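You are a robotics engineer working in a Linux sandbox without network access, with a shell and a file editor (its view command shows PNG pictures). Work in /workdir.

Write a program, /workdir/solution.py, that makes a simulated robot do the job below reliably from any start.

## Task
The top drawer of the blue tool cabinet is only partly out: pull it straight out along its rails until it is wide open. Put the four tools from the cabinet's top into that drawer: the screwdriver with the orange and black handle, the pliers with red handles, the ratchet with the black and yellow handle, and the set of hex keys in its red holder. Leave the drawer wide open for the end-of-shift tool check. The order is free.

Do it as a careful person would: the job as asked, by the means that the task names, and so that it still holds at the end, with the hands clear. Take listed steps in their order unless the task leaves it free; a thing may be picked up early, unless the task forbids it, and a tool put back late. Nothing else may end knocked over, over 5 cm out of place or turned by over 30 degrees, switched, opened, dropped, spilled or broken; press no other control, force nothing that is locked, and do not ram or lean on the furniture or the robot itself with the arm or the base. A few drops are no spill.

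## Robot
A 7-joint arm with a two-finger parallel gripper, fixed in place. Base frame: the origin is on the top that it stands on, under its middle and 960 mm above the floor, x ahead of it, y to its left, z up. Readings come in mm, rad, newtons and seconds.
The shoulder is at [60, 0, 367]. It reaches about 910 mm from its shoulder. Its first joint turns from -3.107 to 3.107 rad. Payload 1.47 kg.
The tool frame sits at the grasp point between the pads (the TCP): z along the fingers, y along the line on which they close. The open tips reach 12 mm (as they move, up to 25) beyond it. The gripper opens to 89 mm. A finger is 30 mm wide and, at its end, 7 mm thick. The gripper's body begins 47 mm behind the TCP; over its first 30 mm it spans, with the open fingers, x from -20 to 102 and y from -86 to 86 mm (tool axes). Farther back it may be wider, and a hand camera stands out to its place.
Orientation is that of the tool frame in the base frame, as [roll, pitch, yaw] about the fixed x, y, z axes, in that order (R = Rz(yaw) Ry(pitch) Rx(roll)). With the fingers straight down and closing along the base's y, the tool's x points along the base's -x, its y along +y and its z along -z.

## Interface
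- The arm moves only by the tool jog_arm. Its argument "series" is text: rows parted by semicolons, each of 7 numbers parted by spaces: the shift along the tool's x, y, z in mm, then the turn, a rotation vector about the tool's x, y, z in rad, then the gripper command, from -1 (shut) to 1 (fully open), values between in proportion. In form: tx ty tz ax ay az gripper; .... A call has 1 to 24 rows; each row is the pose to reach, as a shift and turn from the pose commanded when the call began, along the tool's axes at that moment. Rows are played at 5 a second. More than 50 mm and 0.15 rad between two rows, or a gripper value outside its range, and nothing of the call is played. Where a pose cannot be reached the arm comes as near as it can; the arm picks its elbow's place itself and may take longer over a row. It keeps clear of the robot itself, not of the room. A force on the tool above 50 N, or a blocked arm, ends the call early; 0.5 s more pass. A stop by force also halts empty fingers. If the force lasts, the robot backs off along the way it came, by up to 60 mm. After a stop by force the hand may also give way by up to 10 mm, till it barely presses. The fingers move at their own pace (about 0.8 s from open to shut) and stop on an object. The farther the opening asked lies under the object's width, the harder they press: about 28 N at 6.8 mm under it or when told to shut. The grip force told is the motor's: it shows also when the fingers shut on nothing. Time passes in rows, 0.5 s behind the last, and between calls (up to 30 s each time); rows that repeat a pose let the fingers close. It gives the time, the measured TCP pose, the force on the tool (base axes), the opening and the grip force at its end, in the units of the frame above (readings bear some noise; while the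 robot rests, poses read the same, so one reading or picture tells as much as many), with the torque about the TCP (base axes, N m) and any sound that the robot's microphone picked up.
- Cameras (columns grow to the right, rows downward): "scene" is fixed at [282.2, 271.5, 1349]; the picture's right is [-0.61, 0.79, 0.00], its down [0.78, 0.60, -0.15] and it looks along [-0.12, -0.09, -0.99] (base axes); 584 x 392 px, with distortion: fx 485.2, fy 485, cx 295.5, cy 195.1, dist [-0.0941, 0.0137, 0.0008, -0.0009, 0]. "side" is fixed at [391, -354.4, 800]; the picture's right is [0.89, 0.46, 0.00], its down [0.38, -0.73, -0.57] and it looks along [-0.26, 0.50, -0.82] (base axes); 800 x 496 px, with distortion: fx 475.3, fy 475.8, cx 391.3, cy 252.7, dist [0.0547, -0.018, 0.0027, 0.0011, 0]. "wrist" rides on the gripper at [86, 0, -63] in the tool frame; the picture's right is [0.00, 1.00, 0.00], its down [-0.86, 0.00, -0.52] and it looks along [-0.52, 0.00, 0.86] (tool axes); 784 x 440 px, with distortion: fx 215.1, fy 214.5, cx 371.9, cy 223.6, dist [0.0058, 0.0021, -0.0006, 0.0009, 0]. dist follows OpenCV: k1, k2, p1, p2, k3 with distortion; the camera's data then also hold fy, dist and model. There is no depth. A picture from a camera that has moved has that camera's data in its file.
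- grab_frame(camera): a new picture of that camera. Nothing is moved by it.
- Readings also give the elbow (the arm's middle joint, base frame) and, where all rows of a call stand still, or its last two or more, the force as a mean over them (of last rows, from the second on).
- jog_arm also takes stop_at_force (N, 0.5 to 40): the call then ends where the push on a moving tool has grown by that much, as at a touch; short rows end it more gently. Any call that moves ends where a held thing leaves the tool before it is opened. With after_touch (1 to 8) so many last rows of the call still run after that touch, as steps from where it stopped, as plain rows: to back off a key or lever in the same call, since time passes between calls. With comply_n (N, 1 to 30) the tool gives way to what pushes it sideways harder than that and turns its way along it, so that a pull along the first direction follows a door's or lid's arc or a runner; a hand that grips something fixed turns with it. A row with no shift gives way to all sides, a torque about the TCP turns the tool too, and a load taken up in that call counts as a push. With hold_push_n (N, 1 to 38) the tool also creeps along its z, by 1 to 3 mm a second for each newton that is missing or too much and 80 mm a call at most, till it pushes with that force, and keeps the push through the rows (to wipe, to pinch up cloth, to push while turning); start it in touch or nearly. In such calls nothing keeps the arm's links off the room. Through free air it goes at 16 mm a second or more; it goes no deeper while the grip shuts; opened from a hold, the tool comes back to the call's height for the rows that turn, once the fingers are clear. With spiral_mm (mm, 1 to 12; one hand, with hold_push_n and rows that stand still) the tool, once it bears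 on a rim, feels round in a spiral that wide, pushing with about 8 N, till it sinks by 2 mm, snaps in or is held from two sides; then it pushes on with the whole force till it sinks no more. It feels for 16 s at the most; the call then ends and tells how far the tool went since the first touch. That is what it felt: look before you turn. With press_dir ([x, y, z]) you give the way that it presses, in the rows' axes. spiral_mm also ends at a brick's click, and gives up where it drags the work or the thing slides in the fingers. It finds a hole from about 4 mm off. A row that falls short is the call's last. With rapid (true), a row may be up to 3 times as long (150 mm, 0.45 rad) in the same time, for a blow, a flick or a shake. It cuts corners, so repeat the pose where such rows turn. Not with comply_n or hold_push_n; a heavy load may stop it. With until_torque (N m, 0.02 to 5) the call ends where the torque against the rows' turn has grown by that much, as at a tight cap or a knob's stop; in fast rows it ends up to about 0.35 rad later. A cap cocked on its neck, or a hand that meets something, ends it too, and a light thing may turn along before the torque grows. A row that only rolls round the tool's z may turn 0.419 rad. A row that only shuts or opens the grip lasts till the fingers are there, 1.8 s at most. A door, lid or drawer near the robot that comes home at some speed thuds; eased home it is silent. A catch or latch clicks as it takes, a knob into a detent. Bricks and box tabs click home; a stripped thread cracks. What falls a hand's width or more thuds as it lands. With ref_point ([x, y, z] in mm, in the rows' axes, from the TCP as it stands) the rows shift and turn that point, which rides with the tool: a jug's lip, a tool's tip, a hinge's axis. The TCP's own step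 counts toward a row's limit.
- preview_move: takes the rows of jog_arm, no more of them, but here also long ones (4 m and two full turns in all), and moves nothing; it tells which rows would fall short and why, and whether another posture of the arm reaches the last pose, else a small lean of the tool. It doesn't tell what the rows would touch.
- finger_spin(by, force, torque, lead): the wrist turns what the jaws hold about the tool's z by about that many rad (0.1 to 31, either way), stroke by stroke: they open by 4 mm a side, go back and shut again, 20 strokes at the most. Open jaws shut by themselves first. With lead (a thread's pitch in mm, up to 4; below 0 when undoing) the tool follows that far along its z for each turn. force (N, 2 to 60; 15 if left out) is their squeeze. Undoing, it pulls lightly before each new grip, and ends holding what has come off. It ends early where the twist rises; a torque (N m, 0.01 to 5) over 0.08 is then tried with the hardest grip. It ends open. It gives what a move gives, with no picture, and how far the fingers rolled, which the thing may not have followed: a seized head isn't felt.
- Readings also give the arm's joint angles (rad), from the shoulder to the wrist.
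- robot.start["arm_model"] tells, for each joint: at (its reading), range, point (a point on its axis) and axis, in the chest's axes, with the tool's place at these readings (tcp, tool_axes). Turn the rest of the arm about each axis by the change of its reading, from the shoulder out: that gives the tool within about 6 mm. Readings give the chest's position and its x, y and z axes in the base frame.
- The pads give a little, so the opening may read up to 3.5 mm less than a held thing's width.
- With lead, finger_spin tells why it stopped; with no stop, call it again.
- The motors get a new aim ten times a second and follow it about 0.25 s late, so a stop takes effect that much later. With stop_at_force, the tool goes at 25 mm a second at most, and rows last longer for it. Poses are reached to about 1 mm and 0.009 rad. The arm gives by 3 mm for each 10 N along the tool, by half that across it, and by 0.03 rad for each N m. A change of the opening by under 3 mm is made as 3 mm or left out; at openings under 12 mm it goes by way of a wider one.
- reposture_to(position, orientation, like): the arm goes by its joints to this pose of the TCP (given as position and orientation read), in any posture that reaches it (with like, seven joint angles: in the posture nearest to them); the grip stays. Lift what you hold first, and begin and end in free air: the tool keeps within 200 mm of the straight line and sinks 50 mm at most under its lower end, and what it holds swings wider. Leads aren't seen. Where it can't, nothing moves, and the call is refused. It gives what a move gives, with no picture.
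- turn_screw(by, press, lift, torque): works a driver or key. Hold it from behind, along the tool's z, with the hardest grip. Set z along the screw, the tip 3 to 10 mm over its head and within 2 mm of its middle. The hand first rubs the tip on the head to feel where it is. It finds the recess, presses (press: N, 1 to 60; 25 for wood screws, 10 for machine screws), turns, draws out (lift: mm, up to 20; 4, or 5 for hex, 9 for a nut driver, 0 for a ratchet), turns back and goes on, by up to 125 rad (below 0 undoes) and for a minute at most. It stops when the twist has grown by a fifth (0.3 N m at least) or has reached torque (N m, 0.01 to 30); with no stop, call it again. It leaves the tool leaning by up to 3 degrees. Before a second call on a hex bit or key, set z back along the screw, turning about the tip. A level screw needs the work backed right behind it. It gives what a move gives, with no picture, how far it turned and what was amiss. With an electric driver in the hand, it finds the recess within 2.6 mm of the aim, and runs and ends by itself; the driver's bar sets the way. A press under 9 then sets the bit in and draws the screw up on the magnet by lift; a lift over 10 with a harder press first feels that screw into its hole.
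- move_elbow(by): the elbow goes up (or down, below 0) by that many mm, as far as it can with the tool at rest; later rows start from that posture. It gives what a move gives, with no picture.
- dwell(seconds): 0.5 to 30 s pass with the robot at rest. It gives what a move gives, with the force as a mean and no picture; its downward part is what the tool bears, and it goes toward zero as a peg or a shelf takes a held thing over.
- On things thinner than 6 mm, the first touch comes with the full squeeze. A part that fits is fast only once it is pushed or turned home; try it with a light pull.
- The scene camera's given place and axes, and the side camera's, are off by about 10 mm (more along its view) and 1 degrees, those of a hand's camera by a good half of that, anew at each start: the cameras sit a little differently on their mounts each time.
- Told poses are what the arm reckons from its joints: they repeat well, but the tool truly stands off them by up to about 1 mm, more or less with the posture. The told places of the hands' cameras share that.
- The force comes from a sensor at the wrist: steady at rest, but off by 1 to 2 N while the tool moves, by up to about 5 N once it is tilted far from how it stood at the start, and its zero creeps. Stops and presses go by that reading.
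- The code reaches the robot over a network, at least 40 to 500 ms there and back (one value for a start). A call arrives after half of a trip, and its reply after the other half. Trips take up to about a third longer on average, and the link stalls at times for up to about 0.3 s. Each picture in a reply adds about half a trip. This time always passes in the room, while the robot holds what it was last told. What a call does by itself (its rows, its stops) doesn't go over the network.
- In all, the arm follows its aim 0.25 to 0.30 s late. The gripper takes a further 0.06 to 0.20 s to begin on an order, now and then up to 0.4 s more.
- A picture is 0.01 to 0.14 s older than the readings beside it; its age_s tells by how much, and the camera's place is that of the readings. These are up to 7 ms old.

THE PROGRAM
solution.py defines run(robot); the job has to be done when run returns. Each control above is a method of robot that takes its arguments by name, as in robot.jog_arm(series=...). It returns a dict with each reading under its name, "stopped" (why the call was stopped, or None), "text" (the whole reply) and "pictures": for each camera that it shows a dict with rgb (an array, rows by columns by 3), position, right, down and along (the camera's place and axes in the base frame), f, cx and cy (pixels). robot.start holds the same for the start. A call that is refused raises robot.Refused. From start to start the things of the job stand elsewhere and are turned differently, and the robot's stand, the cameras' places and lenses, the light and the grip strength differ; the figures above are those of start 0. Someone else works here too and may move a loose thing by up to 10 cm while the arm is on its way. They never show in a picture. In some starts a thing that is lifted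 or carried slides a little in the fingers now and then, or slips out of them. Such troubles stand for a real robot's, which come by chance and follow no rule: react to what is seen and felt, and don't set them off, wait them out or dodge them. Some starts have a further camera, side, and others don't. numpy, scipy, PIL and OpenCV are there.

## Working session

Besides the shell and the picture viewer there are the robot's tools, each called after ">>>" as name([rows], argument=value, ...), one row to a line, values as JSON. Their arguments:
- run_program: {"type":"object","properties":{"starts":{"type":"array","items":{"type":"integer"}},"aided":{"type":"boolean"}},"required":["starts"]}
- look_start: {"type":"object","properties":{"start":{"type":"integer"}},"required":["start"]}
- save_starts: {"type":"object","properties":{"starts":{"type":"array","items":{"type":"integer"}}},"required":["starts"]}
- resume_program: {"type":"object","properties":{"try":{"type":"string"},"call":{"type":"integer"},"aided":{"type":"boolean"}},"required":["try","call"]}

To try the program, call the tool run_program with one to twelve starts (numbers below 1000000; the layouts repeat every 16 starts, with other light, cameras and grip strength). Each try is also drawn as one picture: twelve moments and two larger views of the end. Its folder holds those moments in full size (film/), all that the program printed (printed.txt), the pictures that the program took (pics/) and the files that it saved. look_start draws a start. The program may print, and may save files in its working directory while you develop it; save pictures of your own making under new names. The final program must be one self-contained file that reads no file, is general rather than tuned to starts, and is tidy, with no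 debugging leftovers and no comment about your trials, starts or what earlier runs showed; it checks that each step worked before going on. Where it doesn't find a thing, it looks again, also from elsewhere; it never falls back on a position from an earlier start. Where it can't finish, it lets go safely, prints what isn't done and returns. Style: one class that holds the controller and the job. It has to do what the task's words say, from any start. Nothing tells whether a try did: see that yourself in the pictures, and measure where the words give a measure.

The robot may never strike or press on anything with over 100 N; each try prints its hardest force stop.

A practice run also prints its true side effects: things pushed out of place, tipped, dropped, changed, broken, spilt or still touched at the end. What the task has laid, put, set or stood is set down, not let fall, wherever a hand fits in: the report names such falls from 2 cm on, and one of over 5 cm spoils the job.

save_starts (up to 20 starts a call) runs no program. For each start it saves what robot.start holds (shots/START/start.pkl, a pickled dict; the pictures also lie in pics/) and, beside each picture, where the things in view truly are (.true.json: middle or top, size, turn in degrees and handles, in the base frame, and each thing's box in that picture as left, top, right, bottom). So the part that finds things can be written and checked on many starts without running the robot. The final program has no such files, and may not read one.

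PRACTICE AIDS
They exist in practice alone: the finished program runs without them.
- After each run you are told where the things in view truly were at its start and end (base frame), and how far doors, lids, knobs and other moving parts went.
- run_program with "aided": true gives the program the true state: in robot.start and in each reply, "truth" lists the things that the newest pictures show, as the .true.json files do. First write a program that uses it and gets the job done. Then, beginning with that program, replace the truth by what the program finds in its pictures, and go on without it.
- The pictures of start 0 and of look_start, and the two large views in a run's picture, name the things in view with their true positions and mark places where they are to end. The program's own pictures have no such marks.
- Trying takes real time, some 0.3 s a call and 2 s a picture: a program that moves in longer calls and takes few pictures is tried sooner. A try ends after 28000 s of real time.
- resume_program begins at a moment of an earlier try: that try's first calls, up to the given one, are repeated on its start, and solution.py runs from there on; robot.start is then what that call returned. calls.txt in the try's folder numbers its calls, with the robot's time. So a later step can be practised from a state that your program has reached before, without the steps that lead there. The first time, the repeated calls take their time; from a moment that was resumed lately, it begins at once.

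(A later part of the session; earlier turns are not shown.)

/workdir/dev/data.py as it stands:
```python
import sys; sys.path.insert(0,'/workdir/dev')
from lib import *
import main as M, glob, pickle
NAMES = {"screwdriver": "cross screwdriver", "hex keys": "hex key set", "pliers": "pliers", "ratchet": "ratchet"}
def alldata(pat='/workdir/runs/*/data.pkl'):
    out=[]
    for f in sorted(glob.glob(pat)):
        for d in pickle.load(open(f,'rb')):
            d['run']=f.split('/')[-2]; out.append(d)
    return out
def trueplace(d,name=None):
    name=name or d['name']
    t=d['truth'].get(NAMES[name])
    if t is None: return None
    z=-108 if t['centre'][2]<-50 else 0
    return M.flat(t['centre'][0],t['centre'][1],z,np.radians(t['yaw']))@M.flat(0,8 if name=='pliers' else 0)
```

```bash
cd /workdir && wc -l dev/main.py && sed -n 1,420p dev/main.py
```

```text
878 dev/main.py
"""Pull the tool cabinet's top drawer wide open and lay the four tools from the cabinet's top into it.

Lengths are in mm and angles in rad. A pose is a 4 x 4 matrix, in the base frame unless said otherwise.
The cabinet's frame has its origin on the mat, at the middle of the top's front edge, with x along that
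edge and y the way the drawer opens. A tool's frame has its origin on the surface under the tool's
middle, with x toward its working end.
"""
import itertools
from collections import namedtuple

import cv2
import numpy as np
from scipy.ndimage import maximum_filter1d
from scipy.optimize import least_squares
from scipy.spatial.transform import Rotation

# The cabinet.
TOP_HALF, TOP_DEPTH = 340.0, 460.0
RIM_WIDTH, RIM_Z = 8.0, 10.0
DRAWER_HALF, DRAWER_FLOOR_Z, DRAWER_FRONT_Z = 288.0, -108.0, -30.0
FRONT_THICKNESS, HANDLE_DEPTH = 15.0, 39.0
WIDE_OPEN = 370.0

# The robot.
SHOULDER = np.array([60.0, 0.0, 0.0])
STAND_LOW, STAND_HIGH = (-137, -137, 60), (137, 212, 1000)
FULLY_OPEN = 88.8
MAX_TWIST = 2.1

# The tools, made of round bars (colour, x0, y0, x1, y1, width, low z, high z).
# A tool stays level in a grip within `leeway` of its `balance` point; `max_roll` limits the hand's lean across it.
Shape = namedtuple("Shape", "name middle_z balance leeway max_roll bars")
SHAPES = (
    Shape("hex keys", 18, 0, 30, 0.3,
          (("red", -52, 15.5, 52, 15.5, 6, 0, 28), ("red", -52, -15.5, 52, -15.5, 6, 0, 28),
           ("yellow", -48, -8, 33, -8, 8, 14, 24), ("steel", -48, 4, 15, 4, 15, 14, 22))),
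    Shape("screwdriver", 15, -42, 24, 0.4,
          (("orange", -100, 0, -82, 0, 31, 1, 29), ("black", -82, 0, -24, 0, 33, 0, 31),
           ("orange", -24, 0, 0, 0, 26, 2, 28), ("streak", 0, 0, 88, 0, 6, 12, 18),
           ("black", 88, 0, 100, 0, 6, 12, 18))),
    Shape("ratchet", 13, 37, 8, 0.3,
          (("yellow", -100, 0, -81, 0, 28, 1, 26), ("black", -81, 0, -21, 0, 29, 0, 27),
           ("yellow", -21, 0, 4, 0, 24, 2, 24), ("steel", 4, 0, 68, 0, 14, 7, 17),
           ("steel", 68, 0, 99, 0, 32, 3, 25))),
    *(Shape("pliers", 8, 0, 12, 0.1,
            (*(("red", x0, side * (y0 + spread * (55 - x0)), x1, side * (y1 + spread * (55 - x1)), 15, 0, 17)
               for side in (1, -1) for x0, y0, x1, y1 in ((-87, 20, -35, 21), (-35, 21, 16, 14))),
             ("steel", 28, 0, 84, 0, 23, 2, 14)))
      for spread in (0, 0.08, 0.16, 0.25)),
)
NAMES = tuple(dict.fromkeys(shape.name for shape in SHAPES))
COLOURS = ("red", "orange", "yellow", "steel", "streak")
FOUND_SCORE, NEAR_SCORE, HALF_HIDDEN_SCORE = 0.48, 0.38, 0.25

# The job. Views are hand poses (x, y, z, yaw) in the cabinet's frame; places are (x, distance behind the drawer's front).
LIFT = 45.0
LANE_X = 135.0
PLACES = ((135, 95), (135, 165), (-85, 95), (-85, 165), (135, 235), (-85, 235), (135, 130), (-85, 130), (25, 270))
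MAX_TRIES = 10
TOP_VIEWS = ((215, -215, 220, 0), (200, -140, 200, 1.0), (190, -330, 200, -1.2), (130, -100, 140, 0.2),
             (130, -350, 140, -0.2))
DRAWER_VIEWS = ((120, 190, 130, 0), (130, 200, 120, 1.3), (-20, 240, 120, 1.6), (150, 90, 130, -0.8))

Sighting = namedtuple("Sighting", "shape place score")
Grasp = namedtuple("Grasp", "hand opening width tool_in_hand balanced")


class Trouble(Exception):
    """A step of the job didn't work."""


def pose(position=(0, 0, 0), turn=(0, 0, 0)):
    """The pose at a position, turned by roll, pitch and yaw."""
    matrix = np.eye(4)
    matrix[:3, :3] = Rotation.from_euler("xyz", turn).as_matrix()
    matrix[:3, 3] = position
    return matrix


def flat(x=0.0, y=0.0, z=0.0, yaw=0.0):
    return pose((x, y, z), (0, 0, yaw))


def fingers_down(x, y, z, yaw):
    return pose((x, y, z), (np.pi, 0, yaw))


def raised(frame, height):
    return flat(z=height) @ frame


def moved(frame, points):
    return np.asarray(points, float) @ frame[:3, :3].T + frame[:3, 3]


def inverse(frame):
    return np.linalg.inv(frame)


def distance(a, b):
    return np.linalg.norm(a[:3, 3] - b[:3, 3])


def wrap(angle):
    return (angle + np.pi) % (2 * np.pi) - np.pi


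def heading(frame):
    return np.arctan2(frame[1, 0], frame[0, 0])


def bearing(frame):
    return np.arctan2(frame[1, 3] - SHOULDER[1], frame[0, 3] - SHOULDER[0])


def twist(hand):
    """How far the hand's camera side is turned from pointing away from the arm's base."""
    return wrap(heading(hand) - bearing(hand))


def reach(frame):
    return np.linalg.norm((frame[:3, 3] - SHOULDER)[:2])


def drawn_out(hand, radius):
    """The same pose, shifted away from the arm's base until it is at least that far from it."""
    shift = max(0.0, radius - reach(hand))
    return flat(shift * np.cos(bearing(hand)), shift * np.sin(bearing(hand))) @ hand


def at_least(hand, z):
    """The same pose, raised until it is at least that high."""
    return raised(hand, max(0.0, z - hand[2, 3]))


def shifts(*lengths):
    """Level shifts by these lengths in all directions."""
    return [flat(length * np.cos(angle), length * np.sin(angle))
            for length in lengths for angle in np.arange(16) * np.pi / 8]


def lattice(xs, ys, zs):
    return np.array(list(itertools.product(xs, ys, zs)), float)


def tip_reach(opening):
    """How far the fingertips stand out beyond the TCP."""
    return np.interp(opening, (0, 18, 31, 44, 58, 71, 89), (24.5, 25.3, 25.0, 23.7, 21.6, 18.5, 12.3))


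def hand_outline(opening):
    """Points on the fingers, the gripper's body and its camera, in the hand's frame."""
    parts = [lattice([-62], [-17, 0, 17], [-80, -125]), lattice([72, 88, 104], [-18, 0, 18], [-58, -100])]
    for back, thickness in (0, 0), (0, 7), (10, 9), (20, 12), (35, 20), (47, 26), (58, 31), (70, 37), (82, 42):
        side = opening / 2 + thickness
        parts.append(lattice(np.linspace(-15, 15, 5), [-side, side], [tip_reach(opening) - back]))
    for back, half in (47, 25), (62, 29), (77, 33), (100, 38), (130, 38):
        parts.append(lattice([-half, half], np.linspace(-42, 42, 7), [-back]))
        parts.append(lattice([-15, 0, 15], [-52, 52], [-back]))
    return np.vstack(parts)


def bars(shape):
    """For each bar of a tool: its colour, its frame, and the corners of its box in that frame."""
    for colour, x0, y0, x1, y1, width, low, high in shape.bars:
        yield (colour, flat(x0, y0, 0, np.arctan2(y1 - y0, x1 - x0)),
               np.array([0, -width / 2, low]), np.array([np.hypot(x1 - x0, y1 - y0), width / 2, high]))


def tool_outline(shape):
    """Points on a tool, in its own frame."""
    return np.vstack([moved(frame, lattice(np.linspace(0, high[0], 12), [low[1], high[1]], [low[2], high[2]]))
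                      for _, frame, low, high in bars(shape)])


def sweep(path, points):
    """Where points that ride with the hand get to along a path."""
    return np.vstack([moved(hand, points) for hand in path])


def box(frame, low, high, margin):
    return inverse(frame), np.subtract(low, margin), np.add(high, margin)


def clearance(points, boxes):
    """The least gap between points and boxes; below zero where a point lies inside one."""
    gaps = []
    for into_box, low, high in boxes:
        local = moved(into_box, points)
        gaps.append(np.maximum(low - local, local - high).max(-1).min())
    return min(gaps, default=np.inf)


def camera_pose(picture):
    frame = pose(picture["position"])
    frame[:3, :3] = np.column_stack([picture["right"], picture["down"], picture["along"]])
    return frame


def rectify(picture, image, camera, frame, xs, ys):
    """An image laid out like the picture, resampled on the grid xs, ys of a frame's plane; NaN where unseen."""
    grid = np.stack([*np.meshgrid(xs, ys), np.zeros((len(ys), len(xs)))], -1)
    x, y, z = np.moveaxis(moved(inverse(camera) @ frame, grid), -1, 0)
    x, y = x / np.maximum(z, 1), y / np.maximum(z, 1)
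    k1, k2, p1, p2, k3 = picture.get("dist", np.zeros(5))
    r2 = x * x + y * y
    radial = 1 + k1 * r2 + k2 * r2 ** 2 + k3 * r2 ** 3
    u = picture["cx"] + picture["f"] * (x * radial + 2 * p1 * x * y + p2 * (r2 + 2 * x * x))
    v = picture["cy"] + picture.get("fy", picture["f"]) * (y * radial + 2 * p2 * x * y + p1 * (r2 + 2 * y * y))
    outside = (z < 1) | (np.sqrt(r2) > 0.65 * np.hypot(*image.shape[:2]) / picture["f"])
    u[outside] = v[outside] = -10
    return cv2.remap(image.astype(np.float32), u.astype(np.float32), v.astype(np.float32), cv2.INTER_LINEAR,
                     borderValue=(np.nan,) * 4)


def blueness(rgb):
    red, _, blue = np.moveaxis(rgb.astype(np.float32), -1, 0)
    return np.clip((blue - red) / (blue + 40) - 0.1, 0, 1)


def guess_cabinet(picture):
    """The cabinet's rough pose: where its blue rim and drawer front fit best round the robot's stand."""
    step = 4
    span = np.arange(-1000, 1001, step)
    view = np.nan_to_num(rectify(picture, blueness(picture["rgb"]), camera_pose(picture), flat(z=RIM_Z), span, span))
    lines = cv2.morphologyEx(view, cv2.MORPH_TOPHAT, np.ones((9, 9)))
    lines = cv2.GaussianBlur(np.clip(lines / 0.15, 0, 1), (0, 0), 1.5)
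    half, depth, mid = int((TOP_HALF - RIM_WIDTH / 2) / step), int((TOP_DEPTH - RIM_WIDTH) / step), len(span) // 2
    rows, cols = np.ogrid[mid:mid + depth, mid - half:mid + half]
    best, cabinet = -1, None
    for degrees in range(360):
        turned = cv2.warpAffine(lines, cv2.getRotationMatrix2D((mid, mid), degrees, 1), lines.shape)
        across, along = cv2.blur(turned, (2 * half, 1)), cv2.blur(turned, (1, depth))
        front = maximum_filter1d(across[:, cols[0]], 80, axis=0)[rows[:, 0] + 52]
        score = (across[rows, cols] + across[rows - depth, cols] + 0.5 * front
                 + along[rows - depth // 2, cols - half] + along[rows - depth // 2, cols + half])
        if score.max() > best:
            row, col = np.unravel_index(score.argmax(), score.shape)
            best = score.max()
            cabinet = flat(yaw=np.radians(degrees)) @ flat((col - half) * step, row * step + RIM_WIDTH / 2)
    return cabinet


def blue_edge(picture, camera, frame, half_length, low, high, stripe):
    """Points of a frame's plane at which the first (0) or last (-1) blue stripe between y = low and high ends."""
    xs, ys = np.arange(-half_length, half_length, 8.0), np.arange(low, high, 0.5)
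    rgb = picture["rgb"].astype(np.float32)
    paint = (rgb[..., 2] - rgb[..., 0]) * (blueness(rgb) > 0)
    points = []
    for x, profile in zip(xs, rectify(picture, paint, camera, frame, xs, ys).T):
        blue = np.flatnonzero(profile > 25)
        if len(blue):
            near = np.nan_to_num(profile) * (np.abs(ys - ys[blue[stripe]]) < 30)
            end = np.flatnonzero(near > 0.45 * near.max())[-1]
            if end + 8 < len(ys) and np.isfinite(profile[end + 8]):
                points.append((x, ys[end], 0))
    return np.reshape(points, (-1, 3))


def fit_rim(pictures, cabinet):
    """Fit the cabinet's pose and the hand camera's mounting error to the rim in hand pictures.

    Returns both, or None where the pictures don't show enough of the rim.
    """
    sides = [(flat(0, 0, RIM_Z), TOP_HALF), (flat(0, -TOP_DEPTH, RIM_Z, np.pi), TOP_HALF),
             (flat(TOP_HALF, -TOP_DEPTH / 2, RIM_Z, -np.pi / 2), TOP_DEPTH / 2),
             (flat(-TOP_HALF, -TOP_DEPTH / 2, RIM_Z, np.pi / 2), TOP_DEPTH / 2)]
    likely_error = np.array([200, 200, 0.2, 5, 5, 8, 0.01, 0.01, 0.01])

    def unpack(values):
        return cabinet @ flat(values[0], values[1], 0, values[2]), pose(values[3:6], values[6:])

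    def misses(values):
        fitted, mount = unpack(values)
        for told, side, rays in edges:
            camera = inverse(fitted @ side) @ told @ mount
            turned = rays @ camera[:3, :3].T
            yield (camera[1, 3] - camera[2, 3] * turned[:, 1] / turned[:, 2]) * turned[:, 2] ** 2

    def residuals(values):
        return np.concatenate([*misses(values), 2 * values / likely_error])

    best = np.zeros(9)
    for band in 60, 20, 12:
        fitted, mount = unpack(best)
        edges = []
        for picture, (side, half_length) in itertools.product(pictures, sides):
            camera = camera_pose(picture) @ mount
            if (inverse(fitted @ side) @ camera)[1, 3] < 0:
                points = blue_edge(picture, camera, fitted @ side, half_length - 10, -band, band, 0)
                rays = moved(inverse(camera) @ fitted @ side, points)
                edges.append((camera_pose(picture), side, rays / np.linalg.norm(rays, axis=1, keepdims=True)))
        best = least_squares(residuals, best, x_scale=likely_error, loss="soft_l1", f_scale=band / 20).x
    fits = [np.sum(np.abs(miss) < 2) for miss in misses(best)]
    seen_sides = sum(sum(n for n, edge in zip(fits, edges) if edge[1] is side) > 25 for side, _ in sides)
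    return unpack(best) if seen_sides >= 3 and np.all(np.abs(best) < 3.5 * likely_error) else None


def ramp(value, low, high):
    return np.clip((value - low) / (high - low), 0, 1)


def colour_shares(rgb, step):
    """How much each pixel of a view of a dark surface, at step mm a pixel, belongs to each of COLOURS.

    A streak is a thin rod, which mirrors either the lamps or the dark.
    """
    seen = np.isfinite(rgb[..., 0])
    hsv = cv2.cvtColor(np.nan_to_num(rgb) / 255, cv2.COLOR_RGB2HSV)
    hue, saturation, value = (hsv[..., 0] + 90) % 360 - 90, hsv[..., 1], hsv[..., 2]
    ground = np.median(value[seen]) if seen.any() else 1.0
    vivid = ramp(saturation * value, 0.08, 0.18) * ramp(saturation, 0.12, 0.24)
    red = vivid * ramp(hue, -35, -20) * ramp(hue, 18, 9)
    orange = vivid * ramp(hue, 8, 16) * ramp(hue, 43, 34)
    yellow = vivid * ramp(hue, 32, 41) * ramp(hue, 85, 70)
    orange = np.maximum(orange, yellow * ramp(value, 0.93, 0.99) * ramp(hue, 58, 48))
    plain = 1 - np.maximum.reduce([red, orange, yellow])
    around = cv2.medianBlur((255 * value).astype(np.uint8), 21 // step) / 255
    streak = plain * np.maximum(ramp(value - around, 0.05, 0.2), ramp(1 - value / (around + 0.01), 0.2, 0.5))
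    return np.dstack([red, orange, yellow, plain * ramp(value, ground + 0.08, ground + 0.3), streak]).astype(np.float32)


def cast(points, eye, z):
    """Where the rays from an eye through points meet the level plane at z."""
    return (eye + (points - eye) * (eye[2] - z) / (eye[2] - points[:, 2:]))[:, :2]


def template(shape, eye):
    """Weights at 1 mm a pixel for a tool as seen from a point in its frame, drawn on the plane through its middle.

    They reward each bar's colour where the bar shows and punish that colour close by.
    """
    mid = 144
    labels = np.full((2 * mid + 1, 2 * mid + 1), -1, np.int16)
    for z, (index, (_, frame, low, high)) in itertools.product(np.arange(0.5, 32), enumerate(bars(shape))):
        if low[2] < z < high[2]:
            half = high[1] * np.sqrt(1 - ((2 * z - low[2] - high[2]) / (high[2] - low[2])) ** 2)
            corners = moved(frame, [(0, -half, z), (high[0], -half, z), (high[0], half, z), (0, half, z)])
            cv2.fillConvexPoly(labels, np.round(cast(corners, eye, shape.middle_z) + mid).astype(np.int32), index)
    weights = np.zeros((*labels.shape, len(COLOURS)), np.float32)
    coloured = [(bar[0], labels == index) for index, bar in enumerate(shape.bars) if bar[0] in COLOURS]
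    for colour, mask in coloured:
        alike = np.any([other for name, other in coloured if name == colour], axis=0)
        near = cv2.distanceTransform((~mask).astype(np.uint8), cv2.DIST_L2, 3) < 12
        near &= cv2.distanceTransform((~alike).astype(np.uint8), cv2.DIST_L2, 3) > 2
        weights[..., COLOURS.index(colour)] += mask / max(mask.sum(), 1) - near / max(near.sum(), 1)
    return weights / len(coloured)


def match(picture, camera, shape, weights, frame, half_size, step, angles, known):
    """The best sighting of a tool, leaving out known ones, with its middle within half_size of a frame under it."""
    used = weights.any(axis=(0, 1))
    weights = cv2.GaussianBlur(weights[..., used], (0, 0), step / 2)[::step, ::step] * step ** 2
    mid = len(weights) // 2
    xs, ys = (step * np.arange(-(int(half / step) + mid), int(half / step) + mid + 1) for half in half_size)
    view = rectify(picture, picture["rgb"], camera, raised(frame, shape.middle_z), xs, ys)
    shares = np.ascontiguousarray(colour_shares(view, step)[..., used])
    for other in known:
        outline = moved(inverse(frame) @ other.place, 1.15 * tool_outline(other.shape))
        pixels = (cast(outline, (inverse(frame) @ camera)[:3, 3], shape.middle_z) - (xs[0], ys[0])) / step
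        cv2.fillConvexPoly(shares, cv2.convexHull(pixels.astype(np.int32)), 0)
    best = Sighting(shape, frame, -1.0)
    for angle in angles:
        turned = cv2.warpAffine(weights, cv2.getRotationMatrix2D((mid, mid), -np.degrees(angle), 1), weights.shape[:2])
        _, score, _, (col, row) = cv2.minMaxLoc(cv2.matchTemplate(shares, turned, cv2.TM_CCORR))
        if score > best.score:
            best = Sighting(shape, frame @ flat(xs[col + mid], ys[row + mid], 0, angle), score)
    return best


def refine(picture, camera, shape, place, known=()):
    """The best sighting of a tool close to a place."""
    weights = template(shape, (inverse(place) @ camera)[:3, 3])
    return match(picture, camera, shape, weights, place, (30, 12), 1, np.radians(np.arange(-6, 7)), known)


def find_tool(picture, camera, shape, area, known):
    """The best sighting of a tool in a rectangle of a surface."""
    weights = template(shape, np.array([0, 0, 1000]))
    rough = match(picture, camera, shape, weights, *area, 3, np.radians(np.arange(0, 360, 5)), known)
    return refine(picture, camera, shape, rough.place, known)


def find_tools(picture, camera, names, area, known):
    """Sightings of these tools by name; the clearest is taken first, so that no other is mistaken for it."""
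    found = {}
    candidates = [find_tool(picture, camera, shape, area, known) for shape in SHAPES if shape.name in names]
    while candidates and (best := max(candidates, key=lambda sighting: sighting.score)).score > FOUND_SCORE:
        found[best.shape.name] = best
        candidates = [other if distance(other.place, best.place) > 65
                      else find_tool(picture, camera, other.shape, area, [*known, *found.values()])
                      for other in candidates if other.shape.name not in found]
    return found


class DrawerJob:
    """Drives the arm through the job."""

    def __init__(self, robot):
        self.robot = robot
        self.note(robot.start)
        self.opening = FULLY_OPEN
        self.mount = np.eye(4)
        self.cabinet = None
        self.drawer_out = None
        self.seen = {}
        self.stowed = set()
        self.tries = dict.fromkeys(NAMES, 0)
        self.blocked = []
        self.picked_at = None

    # Moving

    def note(self, reply):
        self.hand = pose(reply["position"], reply["orientation"])
        self.joints = np.array(reply["joint angles"])
        self.width = reply["gripper_width"]
        return reply

    def route(self, *goals, step=40, start=None):
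```

```bash
cd /workdir && sed -n 420,880p dev/main.py
```

```text
    def route(self, *goals, step=40, start=None):
        """Poses in straight lines from the hand through the goals, turning the way that spares the last joint."""
        path, here = [], self.hand if start is None else start
        wound = self.joints[6] / 2 if start is None else 0.0
        yaw = bearing(here) + wrap(twist(here) + wound) - wound
        for goal in goals:
            turn = bearing(goal) + twist(goal) - yaw
            lean = Rotation.from_matrix((inverse(flat(yaw=turn) @ here) @ goal)[:3, :3]).as_rotvec()
            count = int(max(distance(here, goal) / step, (abs(turn) + np.linalg.norm(lean)) / 0.13)) + 1
            for share in np.arange(1, count + 1) / count:
                point = flat(yaw=share * turn) @ here
                point[:3, :3] = point[:3, :3] @ Rotation.from_rotvec(share * lean).as_matrix()
                point[:3, 3] = here[:3, 3] + share * (goal[:3, 3] - here[:3, 3])
                path.append(point)
            here, yaw = goal, yaw + turn
        return path

    def detour(self, goal, radius=330):
        """Waypoints toward a goal that keep their distance from the arm's base."""
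        path = self.route(goal, step=10)
        points = [path[len(path) * fifths // 5] for fifths in range(1, 5)]
        return [drawn_out(point, radius) for point in points] if min(map(reach, points)) < radius else []

    def series(self, path, opening):
        rows, last = [], np.zeros(3)
        for point in path:
            offset = inverse(self.hand) @ point
            turn = Rotation.from_matrix(offset[:3, :3]).as_rotvec()
            last = turn * (1 - 2 * np.pi / np.linalg.norm(turn)) if turn @ last < -1 else turn
            rows.append(" ".join(f"{value:.4f}" for value in (*offset[:3, 3], *last, 2 * opening / FULLY_OPEN - 1)))
        return "; ".join(rows)

    def play(self, path, **options):
        """Follow a path; returns why the arm stopped early, or None."""
        for first in range(0, len(path), 20):
            series = self.series(path[first:first + 20], self.opening)
            stopped = self.note(self.robot.jog_arm(series=series, **options))["stopped"]
            if stopped or distance(self.hand, path[:first + 20][-1]) > 10:
                return stopped or "out of reach"
        return None

    def move(self, *goals, step=40):
        stopped = self.play(self.route(*goals, step=step))
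        if stopped:
            raise Trouble(f"a move ended early ({stopped})")

    def feel(self, goal, force):
        """Go slowly toward a goal; returns whether something stopped the hand on the way."""
        return self.play(self.route(goal, step=8), stop_at_force=force) is not None

    def set_fingers(self, opening):
        self.opening = min(opening, FULLY_OPEN)
        self.play([self.hand])

    def in_reach(self, *goals, opening):
        path = self.route(*goals)
        corners = {len(self.route(*goals[:count + 1])) - 1 for count in range(len(goals))}
        rows = [path[index] for index in sorted(corners | set(range(0, len(path), len(path) // 14 + 1)))]
        return "would fall short" not in self.robot.preview_move(series=self.series(rows, opening))["text"]

    def straighten(self):
        """Bring the elbow back over the line from the base to the empty hand, which must be in free air."""
        if abs(self.joints[4]) > 0.8:
            self.note(self.robot.move_elbow(by=300))
        if abs(self.joints[2]) > 0.3 or abs(self.joints[4]) > 0.4:
            try:
                self.note(self.robot.reposture_to(
                    position=list(self.hand[:3, 3]),
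                    orientation=list(Rotation.from_matrix(self.hand[:3, :3]).as_euler("xyz")),
                    like=[bearing(self.hand), 0.0, 0.0, 2.5, 0.0, 0.7, -twist(self.hand)]))
            except self.robot.Refused as refusal:
                print(f"The arm keeps its posture: {refusal}")

    def go_to_view(self, x, y, z, yaw):
        """Bring the empty hand as near as it gets to a pose high above the cabinet, and take a picture."""
        view = self.cabinet @ fingers_down(x, y, z, yaw)
        if self.hand[2, 3] < 110:
            self.move(drawn_out(at_least(self.hand, 120), 270))
        self.opening = FULLY_OPEN
        if abs(self.joints[4]) > 1.2:
            self.play(self.route(drawn_out(at_least(self.hand, 200), 350)))
            self.straighten()
        self.play(self.route(*self.detour(view), view))
        if self.hand[2, 3] > 180:
            self.straighten()
        return self.picture()

    # Seeing

    def picture(self, camera="wrist"):
        return self.robot.grab_frame(camera=camera)["pictures"][camera]

    def find_cabinet(self):
        """Guess the cabinet's pose from afar, then measure it with the hand camera from three directions."""
        for camera in ["scene", *self.robot.start["pictures"]]:
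            self.cabinet = guess_cabinet(self.picture(camera))
            pictures = [self.go_to_view(215, -215, 220, yaw) for yaw in np.copysign(1.5, self.joints[6]) * np.arange(-1, 2)]
            fit = fit_rim(pictures, self.cabinet)
            if fit:
                self.cabinet, self.mount = fit
                if any(self.measure_drawer(picture) for picture in pictures):
                    return
        raise Trouble("the cabinet and its drawer weren't found")

    def measure_drawer(self, picture):
        """Update how far the drawer's front stands out of the cabinet; returns whether the picture shows it."""
        camera = camera_pose(picture) @ self.mount
        frame = raised(self.cabinet, DRAWER_FRONT_Z)
        edge = blue_edge(picture, camera, frame, DRAWER_HALF, 20, WIDE_OPEN + 50, -1)[:, 1]
        if len(edge) < 20 or np.sum(np.abs(edge - np.median(edge)) < 3) < max(20, len(edge) / 2):
            return False
        self.drawer_out = np.median(edge)
        return True

    def drawer_is_wide_open(self):
        if not any(self.measure_drawer(self.go_to_view(*view)) for view in DRAWER_VIEWS):
            raise Trouble("the drawer's front can't be seen")
        return self.drawer_out > WIDE_OPEN - 8

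    def top_area(self):
        return self.cabinet @ flat(0, -TOP_DEPTH / 2), (TOP_HALF, TOP_DEPTH / 2)

    def drawer_area(self):
        back, front = -30, self.drawer_out - FRONT_THICKNESS
        return self.cabinet @ flat(0, (front + back) / 2, DRAWER_FLOOR_Z), (DRAWER_HALF, (front - back) / 2)

    def spot(self, picture, names, area):
        """Record where the picture shows these tools in an area; returns the names of those it shows."""
        known = [sighting for name, sighting in self.seen.items()
                 if name not in names and abs(sighting.place[2, 3] - area[0][2, 3]) < 1]
        found = find_tools(picture, camera_pose(picture) @ self.mount, names, area, known)
        self.seen.update(found)
        return set(found)

    def search(self, names, views, area, also=frozenset()):
        """Look from one view after another until all these tools are found; returns the names found."""
        found = set()
        for view in views:
            if not names <= found:
                found |= self.spot(self.go_to_view(*view), (names | also) - found, area)
        return found

    def locate(self, names):
        """Look for tools on the top and then in the drawer, and forget those that show in neither."""
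        for name in names:
            self.seen.pop(name, None)
        for count in 2, None:
            self.search(names - set(self.seen), TOP_VIEWS[:count], self.top_area())
            self.search(names - set(self.seen), DRAWER_VIEWS[:count], self.drawer_area(), also=self.stowed)

    def look_again(self, name, least_score):
        """Measure a tool's place from close by; returns how far that is from where it was last seen."""
        shape, place, _ = self.seen[name]
        picture = self.picture()
        sighting = refine(picture, camera_pose(picture) @ self.mount, shape, place)
        if sighting.score < least_score:
            raise Trouble(f"the {name} no longer lay where last seen")
        self.seen[name] = sighting
        return distance(place, sighting.place)

    # Planning

    def in_drawer(self, name):
        return name in self.seen and self.seen[name].place[2, 3] < DRAWER_FRONT_Z

    def obstacles(self, but=None):
        """Boxes round the robot's stand, the cabinet, the drawer and the tools, each with room to spare."""
        inner, front = TOP_HALF - RIM_WIDTH, self.drawer_out - FRONT_THICKNESS
        fixed = [((-TOP_HALF, -TOP_DEPTH, -70), (TOP_HALF, 0, -6), 3),
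                 ((-TOP_HALF, -RIM_WIDTH, 0), (TOP_HALF, 0, RIM_Z), 2),
                 ((-TOP_HALF, -TOP_DEPTH, 0), (TOP_HALF, RIM_WIDTH - TOP_DEPTH, RIM_Z), 2),
                 ((inner, -TOP_DEPTH, 0), (TOP_HALF, 0, RIM_Z), 2),
                 ((-TOP_HALF, -TOP_DEPTH, 0), (-inner, 0, RIM_Z), 2),
                 ((DRAWER_HALF, 0, -200), (TOP_HALF, front, DRAWER_FRONT_Z), 4),
                 ((-TOP_HALF, 0, -200), (-DRAWER_HALF, front, DRAWER_FRONT_Z), 4),
                 ((-TOP_HALF, front, -200), (TOP_HALF, self.drawer_out + HANDLE_DEPTH, DRAWER_FRONT_Z), 4)]
        boxes = [box(np.eye(4), STAND_LOW, STAND_HIGH, 12)] + [box(self.cabinet, *part) for part in fixed]
        return boxes + self.tool_boxes(but, 2.5)

    def tool_boxes(self, but, margin):
        return [box(place @ frame, low * (1, 1, 0), high, margin)
                for shape, place, _ in self.seen.values() if shape.name != but
                for _, frame, low, high in bars(shape)]

    def pinches(self, name):
        """Hand poses that shut across a tool, the plainest first, as (pose, tool's width, whether it balances)."""
        shape, place, _ = self.seen[name]
        outline = tool_outline(shape)
        spots = [*shape.balance + shape.leeway * np.linspace(-1, 1, 5),
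                 *(x for x in np.arange(outline[:, 0].min() + 5, outline[:, 0].max(), 15)
                   if abs(x - shape.balance) > shape.leeway)]
        options = []
        for x, flip, pitch, roll in itertools.product(spots, (0, np.pi), np.arange(-3, 4) * 0.17, np.arange(-3, 4) * 0.13):
            width = 2 * np.abs(outline[np.abs(outline[:, 0] - x) < 15, 1]).max()
            hand = place @ flat(x, 0, shape.middle_z, flip) @ pose(turn=(np.pi + roll, pitch, 0))
            hand = hand @ flat(z=shape.middle_z - tip_reach(width))
            if abs(roll) <= shape.max_roll and abs(twist(hand)) < MAX_TWIST:
                off_balance = abs(x - shape.balance) / shape.leeway
                balanced = off_balance < 1.01
                cramped = max(0.0, 200 - reach(hand @ flat(z=-200))) / 100
                cost = ((0.3 * off_balance if balanced else 1.3) + abs(pitch) + 2.5 * abs(roll) + cramped
                        + 0.06 * abs(twist(hand)) + 0.03 * abs(wrap(heading(hand) - heading(self.hand))))
                options.append((cost, hand, width, balanced))
        return [option[1:] for option in sorted(options, key=lambda option: option[0])]

    def grasps(self, name):
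        """Ways to pinch a tool with the hand clear of everything on its way down, the plainest first."""
        shape, place, _ = self.seen[name]
        boxes = self.obstacles()
        for pinch, width, balanced in self.pinches(name):
            for tip_z, (gap, shift) in itertools.product((1.2, RIM_Z + 3), ((26, 0), (16, 0), (20, 5), (20, -5), (9, 0))):
                outline = hand_outline(width + gap)
                lowest = moved(pinch, np.vstack([outline, hand_outline(width)]))[:, 2].min()
                hand = raised(pinch, place[2, 3] + tip_z - lowest)
                shifted = place @ flat(y=shift) @ inverse(place) @ hand
                path = [raised(shifted, height) for height in (0, 12, 25, LIFT)]
                if tip_z <= shape.middle_z and width + gap < FULLY_OPEN and clearance(sweep(path, outline), boxes) > 0:
                    yield Grasp(shifted, width + gap, width, inverse(hand) @ place, balanced and tip_z < shape.middle_z - 3)
                    break

    @staticmethod
    def viewpoint(grasp):
        return drawn_out(at_least(raised(grasp.hand, 100), 60), 270)

    def choose_grasp(self, name):
        for grasp in itertools.islice(self.grasps(name), 150):
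            above = raised(grasp.hand, LIFT)
            if self.in_reach(self.viewpoint(grasp), above, grasp.hand, above, opening=grasp.opening):
                return grasp
        raise Trouble(f"there was no room to grip the {name}")

    def holding(self, grasp, x, y, z):
        """The hand's pose that holds a tool at a point of the cabinet's frame, level and parallel to its front."""
        hands = [self.cabinet @ flat(x, y, z, yaw) @ inverse(grasp.tool_in_hand) for yaw in (0, np.pi)]
        return min(hands, key=lambda hand: abs(twist(hand)))

    def free_places(self, name, grasp):
        """Hand poses that lay a gripped tool on the drawer's floor, apart from where any tool lies now."""
        tool = moved(grasp.tool_in_hand, tool_outline(self.seen[name].shape))
        boxes, taken = self.obstacles(but=name), self.tool_boxes(None, 16) + self.blocked
        for x, behind_front in PLACES:
            end = self.holding(grasp, x, self.drawer_out - behind_front, DRAWER_FLOOR_Z)
            if (clearance(moved(end, tool), taken) > 0
                    and clearance(moved(end, hand_outline(grasp.width + 20)), boxes) > 0):
                yield end

    def carries(self, name, grasp):
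        """Ways to a free place in the drawer, as the legs lift, across, down and the pose at the end.

        A tool from the top crosses the rim parallel to it and goes down right behind it, so that it is
        more than LIFT above a surface only briefly and can't fall with one end left on the rim.
        """
        shape = self.seen[name].shape
        load = np.vstack([moved(grasp.tool_in_hand, tool_outline(shape)), hand_outline(grasp.width)])
        boxes, above = self.obstacles(but=name), raised(self.hand, LIFT)

        def clear(start, *goals):
            return clearance(sweep([start, *self.route(*goals, step=15, start=start)], load), boxes) > 0

        def supported(hand):
            x, y, _ = (inverse(self.cabinet) @ hand)[:3, 3]
            return abs(x) < TOP_HALF - 30 and 30 - TOP_DEPTH < y and (y > 0) == (hand[2, 3] < 0)

        def across(goal):
            turns = [shift @ above for shift in shifts(70, 140)]
            turns = sorted(filter(supported, turns), key=lambda turn: distance(above, turn) + distance(turn, goal))
            ways = [[goal], *([turn, goal] for turn in turns)]
            return itertools.islice((way for way in ways if clear(above, *way)), 2)

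        edge = self.holding(grasp, LANE_X, -50, LIFT)
        to_edge = list(across(edge)) if above[2, 3] > 0 else None
        for end in self.free_places(name, grasp):
            low = raised(end, LIFT)
            if to_edge is None:
                yield from (([above], way, [], end) for way in across(low))
            elif to_edge:
                downs = ([self.holding(grasp, LANE_X, y, z + LIFT) for z in (0, DRAWER_FLOOR_Z)] + [low]
                         for y in (90, 115, 145, 180))
                down = next((down for down in downs if clear(edge, *down)), None)
                yield from (([above], way, down, end) for way in to_edge if down)

    def slides(self, name, grasp):
        """Ways to slide a pinched tool toward the open part of its surface, as goals."""
        shape, place, _ = self.seen[name]
        tool = moved(grasp.tool_in_hand, tool_outline(shape))
        load = np.vstack([tool, hand_outline(grasp.width + 18)])
        boxes, taken = self.obstacles(but=name), self.tool_boxes(name, 20)
        least = min(0.0, clearance(moved(self.hand, load), boxes)) - 0.5
        middle = self.drawer_area()[0] if self.in_drawer(name) else self.cabinet @ flat(TOP_HALF / 2, -TOP_DEPTH / 2)
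        for shift in sorted(shifts(40, 70, 100), key=lambda shift: distance(shift @ place, middle)):
            end = shift @ self.hand
            if (clearance(moved(end, tool), taken) > 0
                    and clearance(sweep(self.route(end, step=6), load), boxes) > least):
                yield end

    # The job

    def choose_handle_grip(self):
        """Hand poses on the drawer's handle now and past the end of its travel."""
        stand = [box(np.eye(4), STAND_LOW, STAND_HIGH, 60)]
        y = self.drawer_out + (HANDLE_DEPTH - FRONT_THICKNESS) / 2
        for x, yaw in itertools.product((0, 50, 100, 150), (0, np.pi)):
            grip = self.cabinet @ fingers_down(x, y, DRAWER_FRONT_Z - 5, yaw)
            end = self.cabinet @ fingers_down(x, y + WIDE_OPEN + 30 - self.drawer_out, DRAWER_FRONT_Z - 5, yaw)
            if (max(abs(twist(grip)), abs(twist(end))) < MAX_TWIST
                    and clearance(moved(grip, hand_outline(FULLY_OPEN)), stand) > 0
                    and self.in_reach(raised(grip, 150), grip, end, opening=FULLY_OPEN)):
                return grip, end
        raise Trouble("the drawer's handle is out of reach")

    def open_drawer(self):
        """Pinch the handle and the drawer's front from above and draw them out to the rails' stop."""
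        thickness = FRONT_THICKNESS + HANDLE_DEPTH
        for force in 10, 20, 30:
            grip, end = self.choose_handle_grip()
            self.opening = FULLY_OPEN
            self.move(raised(grip, 150), raised(grip, 35))
            if not self.feel(grip, 8):
                self.set_fingers(0)
                if abs(self.width - thickness) < 8:
                    self.feel(end, force)
                self.set_fingers(thickness + 24)
            self.move(raised(self.hand, 100))
            if self.drawer_is_wide_open():
                return
        raise Trouble("the drawer doesn't come wide open")

    def pinch(self, name):
        """Shut the fingers on a tool; returns the grasp."""
        grasp = self.choose_grasp(name)
        self.opening = FULLY_OPEN
        self.move(self.viewpoint(grasp))
        if reach(grasp.hand) < 330 and abs(self.joints[2]) > 0.3:
            self.straighten()
        self.look_again(name, NEAR_SCORE)
        grasp = self.choose_grasp(name)
        self.set_fingers(grasp.opening)
        self.move(raised(grasp.hand, LIFT))
        self.feel(grasp.hand, 5)
        if distance(self.hand, grasp.hand) > 5:
            raise Trouble(f"the fingers met something on their way down to the {name}")
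        if self.tries[name] < 4 and self.look_again(name, HALF_HIDDEN_SCORE) > self.seen[name].shape.leeway + 10:
            raise Trouble(f"the {name} no longer lay between the fingers")
        self.set_fingers(0)
        self.picked_at = self.hand
        if abs(self.width - grasp.width) > 6:
            raise Trouble(f"the grip on the {name} had the wrong width")
        return grasp

    def let_go(self):
        self.set_fingers(self.width + 18)
        self.picked_at = None
        self.move(raised(self.hand, LIFT))

    def slide(self, name, grasp):
        """Draw a pinched tool over its surface to where there is more room round it."""
        for end in itertools.islice(self.slides(name, grasp), 20):
            if self.in_reach(end, opening=grasp.width):
                self.play(self.route(raised(self.hand, 3)))
                self.feel(raised(end, 3), 12)
                self.feel(raised(self.hand, -3), 6)
                self.let_go()
                return
        raise Trouble(f"there was no clear way for the {name}")

    def carry(self, name, grasp):
        """Bring a gripped tool down on the drawer's floor; returns False where there is no way there."""
        for lift, across, down, end in itertools.islice(self.carries(name, grasp), 12):
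            if self.in_reach(*lift, *across, *down, end, opening=grasp.width):
                self.move(*lift, step=12)
                self.move(*across, step=25)
                self.move(*down, step=25)
                touched = self.feel(raised(end, -8), 6)
                if abs(self.width - grasp.width) > 10 or not touched:
                    raise Trouble(f"the {name} slipped")
                if distance(self.hand, end) < 14:
                    return True
                self.blocked.append(box(end @ grasp.tool_in_hand, (0, 0, 0), (0, 0, 0), 20))
                return self.carry(name, grasp)
        return False

    def stow(self, name):
        """Lay a tool in the drawer, or, where it can't be carried from its place, slide it to a better one."""
        grasp = self.pinch(name)
        if not (grasp.balanced and self.carry(name, grasp)):
            self.slide(name, grasp)
            return
        self.let_go()
        self.opening = FULLY_OPEN
        self.move(raised(self.hand, 85))
        if name not in self.spot(self.picture(), self.stowed | {name}, self.drawer_area()):
            raise Trouble(f"the {name} didn't show in the drawer")
        self.stowed.add(name)

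    def recover(self):
        """Set down whatever is still held, in the drawer or where it came from, and lift the hand clear."""
        if self.picked_at is not None:
            self.note(self.robot.dwell(seconds=1))
            if self.width > 3 and distance(self.hand, self.picked_at) > 5:
                if self.hand[2, 3] > 0:
                    self.play(self.route(at_least(self.hand, self.picked_at[2, 3] + LIFT),
                                         raised(self.picked_at, LIFT), step=20))
                self.feel(raised(self.hand, -200), 6)
            self.set_fingers(self.width + 18)
            self.picked_at = None
        self.play(self.route(raised(self.hand, LIFT), step=20))

    def to_do(self):
        return {name for name in NAMES if name not in self.stowed and self.tries[name] < MAX_TRIES}

    def stow_next(self):
        """Find the tools still to do and work on one: the least tried, and of those the nearest to the drawer."""
        names = self.to_do()
        self.locate(names)
        for name in names - set(self.seen):
            self.tries[name] += 3
        if names & set(self.seen):
            name = min(names & set(self.seen),
                       key=lambda tool: (self.tries[tool], -(inverse(self.cabinet) @ self.seen[tool].place)[1, 3]))
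            self.tries[name] += 2 if self.in_drawer(name) else 1
            self.stow(name)

    def stow_tools(self):
        """Go on until a last look shows every tool laid in the drawer, or the tries are used up."""
        for _ in range(len(NAMES) * MAX_TRIES):
            try:
                if self.to_do():
                    self.stow_next()
                else:
                    self.stowed &= self.search(set(NAMES), DRAWER_VIEWS, self.drawer_area())
                    if not self.to_do():
                        return
            except (Trouble, self.robot.Refused) as trouble:
                print(f"Looking again: {trouble}.")
                self.recover()

    def report(self):
        undone = [f"the {name} didn't show in the drawer" if not self.in_drawer(name)
                  else f"the {name} lay in the drawer without having been set down properly"
                  for name in NAMES if name not in self.stowed]
        if self.drawer_out is None or self.drawer_out < WIDE_OPEN - 8:
            undone.append("the drawer isn't wide open")
        print(f"Not done: {'; '.join(undone)}." if undone else "All four tools lie in the wide open drawer.")

    def run(self):
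        try:
            self.find_cabinet()
            self.open_drawer()
            self.stow_tools()
            if not self.drawer_is_wide_open():
                self.open_drawer()
        except (Trouble, self.robot.Refused) as trouble:
            print(f"Stopped: {trouble}.")
            self.recover()
        self.report()


def run(robot):
    DrawerJob(robot).run()
```

```bash
cd /workdir && cat dev/probe.py && cat dev/ev.py && cat dev/rect.py && ls runs | tail -40
```

```text
# ---- practice wrapper (not part of the final program) ----
import pickle as _pickle, time as _time
_NAMES = {"screwdriver": "cross screwdriver", "hex keys": "hex key set", "pliers": "pliers", "ratchet": "ratchet"}
_LOG = open("log.txt", "w"); _print = print
def _log(*a): _print(*a, file=_LOG, flush=True)
def print(*a): _log(*a); _print(*a)
class _Spy:
    def __init__(s, robot):
        s.r = robot; s.start = robot.start; s.Refused = robot.Refused; s.n = 0; s.truth = {}; s.t = 0; s.log = []; s.see(robot.start)
    def see(s, rep):
        for t in rep.get("truth", []): s.truth[t["name"]] = t
    def __getattr__(s, name):
        def call(**kw):
            try: rep = getattr(s.r, name)(**kw)
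            except s.r.Refused as e:
                print("  REFUSED", name, e); raise
            s.n += 1; s.see(rep)
            if name == "preview_move":
                if "short" in rep["text"]: _log(f"  {s.n} preview:", rep["text"][18:110])
            elif name != "grab_frame":
                s.t = rep["time_s"]
                extra = [l for l in rep["text"].split("\n") if l.split(":")[0] not in ("time_s","position","orientation","contact_force","torque","gripper_width","finger_force","joint angles","elbow","chest position","chest axes","joints allow a turn about the tool's z of")]
                extra = " ".join(extra).replace("the force on the tool changed by as much as was asked; the commanded pose now lies on the row's line, as far along as the tool got", "TOUCH")
                _log(f"  {s.n} {name[:4]} t{s.t:.0f}", np.round(rep["position"]).astype(int), "q", np.round(rep["joint angles"], 1), "F", np.round(rep["contact_force"], 1), "w", rep["gripper_width"], extra)
            return rep
        return call
_DATA = []
_refine = refine
_find_tool = find_tool
_area = None
def find_tool(picture, camera, shape, area, known):
    global _area
    _area = area
    s = _find_tool(picture, camera, shape, area, known); _area = None
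    return s
def refine(picture, camera, shape, place, known=()):
    s = _refine(picture, camera, shape, place, known); t = _job.robot.truth.get(_NAMES[shape.name]); e = ""
    if t:
        T = flat(*t["centre"], np.radians(t["yaw"])) @ flat(0, 8 * (shape.name == "pliers")); D = inverse(T) @ s.place
        e = f"err {D[0,3]:.1f} {D[1,3]:.1f} {np.degrees(heading(D)):.1f} truez {t['centre'][2]} tilt {t.get('tilt')}"
    frame, half = _area or (place, (14, 10))
    _DATA.append(dict(n=_job.robot.n, picture=picture, camera=camera, name=shape.name, frame=frame, half=half, truth=dict(_job.robot.truth), cab=_job.cabinet, hand=_job.hand, width=_job.width))
    if s.score > 0.4 or not _area: _log(f"  {_job.robot.n} see {shape.name}/{SHAPES.index(shape)} {s.score:.2f}", s.place[:3, 3].round(), f"{np.degrees(heading(s.place)):.0f}", e)
    return s
class _Job(DrawerJob):
    def measure_drawer(s, picture):
        ok = super().measure_drawer(picture); d = s.robot.truth.get("top tool cabinet drawer")
        _log("  drawer", ok, s.drawer_out, d and d["now"]); return ok
    def find_cabinet(s):
        super().find_cabinet()
        print("CAB", s.cabinet[:2, 3].round(1), round(np.degrees(heading(s.cabinet)), 2), "mount", s.mount[:3, 3].round(1), np.degrees(Rotation.from_matrix(s.mount[:3, :3]).as_rotvec()).round(2))
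    def choose_grasp(s, name):
        g = super().choose_grasp(name)
        if g is not None:
            D = inverse(s.seen[name].place) @ g.hand
            _log("  grasp", name, D[:3, 3].round(1), Rotation.from_matrix(D[:3, :3] @ np.diag([1, -1, -1])).as_euler("xyz").round(2), "open", round(g.opening), "twist", round(twist(g.hand), 2), "" if g.balanced else "DRAG")
        return g
    def slide(s, name, grasp):
        print("slide", name, grasp.balanced); return super().slide(name, grasp)
    def stow(s, name):
        _log("STOW", name); return super().stow(name)
def run(robot):
    global _job
    np.set_printoptions(suppress=True, linewidth=200)
    _job = _Job(_Spy(robot)); _job.run()
    _pickle.dump(_DATA, open("data.pkl", "wb"))
    print("cpu", round(_time.process_time(), 1))
from data import *
import multiprocessing as mp, time
cv2.setNumThreads(1)
D=[]
for pat in sys.argv[1:]: D+=alldata('/workdir/runs/'+pat+'/data.pkl')
SH={s.name:s for s in M.SHAPES[::-1]}
items=[];seen=set()
def tp(d,name):
    T=trueplace(d,name)
    if T is not None and name=='pliers' and d['truth'][NAMES[name]].get('tilt',0)>150: T=T@M.flat(0,-16)
    return T
for d in D:
    near=d['half'][0]<=130
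    key=(d['run'].split('_')[1],d['name'] if near else 0,tuple((d['camera'][:3,3]/15).round()),tuple(tuple((tp(d,n)[:3,3]/10).round()) for n in ([d['name']] if near else NAMES) if tp(d,n) is not None))
    if key not in seen: seen.add(key); items.append(d)
def visible(d,T):
    p=d['picture']; c=M.moved(M.inverse(d['camera'])@T,[(-90,0,15),(90,0,15),(0,0,15)])
    u=p['cx']+p['f']*c[:,0]/c[:,2]; v=p['cy']+p['f']*c[:,1]/c[:,2]
    return bool(np.all((c[:,2]>0)&(u>0)&(u<784)&(v>0)&(v<440)&((v<270)|(abs(u-375)<85))))
LOG=[];_f=M.find_tool
def ft(*a):
    s=_f(*a); LOG.append(s); return s
M.find_tool=ft
def go(i):
    d=items[i]; out=[]
    def add(name,kind,s):
        E=M.inverse(tp(d,name))@s.place
        out.append((name,kind,d['run'],d['n'],s.score,E[0,3],E[1,3],np.degrees(M.heading(E))))
    if d['half'][0]<=130:
        T=tp(d,d['name'])
        s=M.refine(d['picture'],d['camera'],SH[d['name']],d['frame']); kind='grasp' if d['hand'][2,3]-T[2,3]<50 else 'hover'
        add(d['name'],'moved' if M.distance(T,d['frame'])>25 else kind,s)
    else:
        LOG.clear(); found=M.find_tools(d['picture'],d['camera'],set(NAMES),(d['frame'],d['half']),[])
        for name in NAMES:
            T=tp(d,name); last={x.shape:x for x in LOG if x.shape.name==name}
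            s=found.get(name) or max(last.values(),key=lambda x:x.score)
            if T is not None: add(name,'absent' if abs(T[2,3]-d['frame'][2,3])>50 else 'search' if visible(d,T) else 'partial',s)
    return out
t=time.time()
with mp.Pool(2) as p: R=sum(p.map(go,range(len(items)),1),[])
print(len(R),time.time()-t); pickle.dump(R,open('/tmp/R.pkl','wb'))
np.set_printoptions(suppress=True,precision=2,linewidth=200)
tag=lambda x:(x[2][1:].replace('start',''),x[3],round(x[4],2))
for name in SH:
    for kind in 'search','partial','hover','grasp','moved','absent':
        r=sorted([x for x in R if x[0]==name and x[1]==kind],key=lambda x:x[4])
        if not r: continue
        a=np.array([x[4:8] for x in r]); ok=(np.hypot(a[:,1],a[:,2])<25)&((np.abs(a[:,3])<20)|(name=='hex keys'))
        if kind in('moved','absent'): print(name,kind,len(r),'max',[tag(x) for x in r[-4:]]); continue
        if ok.any(): print(name,kind,len(r),'low',[tag(x) for x,o in zip(r,ok) if o][:3],'med',np.median(a[ok,0]).round(2),'max err',np.abs(a[ok,1:]).max(0))
        if not ok.all(): print('      wrong',(~ok).sum(),[tag(x) for x,o in zip(r,ok) if not o][-6:])
from data import *
ims=[]
SH={s.name:s for s in M.SHAPES[::-1]}
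for a in sys.argv[1:]:
    run,n,name=a.split(':'); D=alldata(f'/workdir/runs/{run}/data.pkl'); d=[d for d in D if d['n']==int(n)][0]
    T=trueplace(d,name); sh=SH[name]
    xs=np.arange(-140,140,.75); ys=np.arange(-90,90,.75)
    v=M.rectify(d['picture'],d['picture']['rgb'],d['camera'],M.raised(T,sh.middle_z),xs,ys)
    im=cv2.cvtColor(np.nan_to_num(v).astype(np.uint8),cv2.COLOR_RGB2BGR)
    for x,y,_ in M.tool_outline(sh): cv2.circle(im,(int((x+140)/.75),int((y+90)/.75)),1,(0,255,0),-1)
    cv2.putText(im,a,(5,15),0,.5,(0,255,255),1); ims.append(im); print(a,d['truth'][NAMES[name]])
while len(ims)%4: ims.append(ims[0]*0)
cv2.imwrite('/tmp/show.png',np.vstack([np.hstack(ims[i:i+4]) for i in range(0,len(ims),4)]))
004_start0
007_start0
008_start0
009_start0
010_start1
010_start2
010_start3
010_start4
011_start1
011_start2
011_start4
011_start5
011_start6
011_start7
011_start8
011_start9
012_start0
013_start1
013_start10
013_start2
013_start5
013_start6
013_start7
013_start8
013_start9
014_start11
014_start12
014_start13
014_start14
014_start15
015_start11
016_start11
017_start2
018_start14
019_start14
020_start1
021_start11
021_start14
021_start8
022_start5
```

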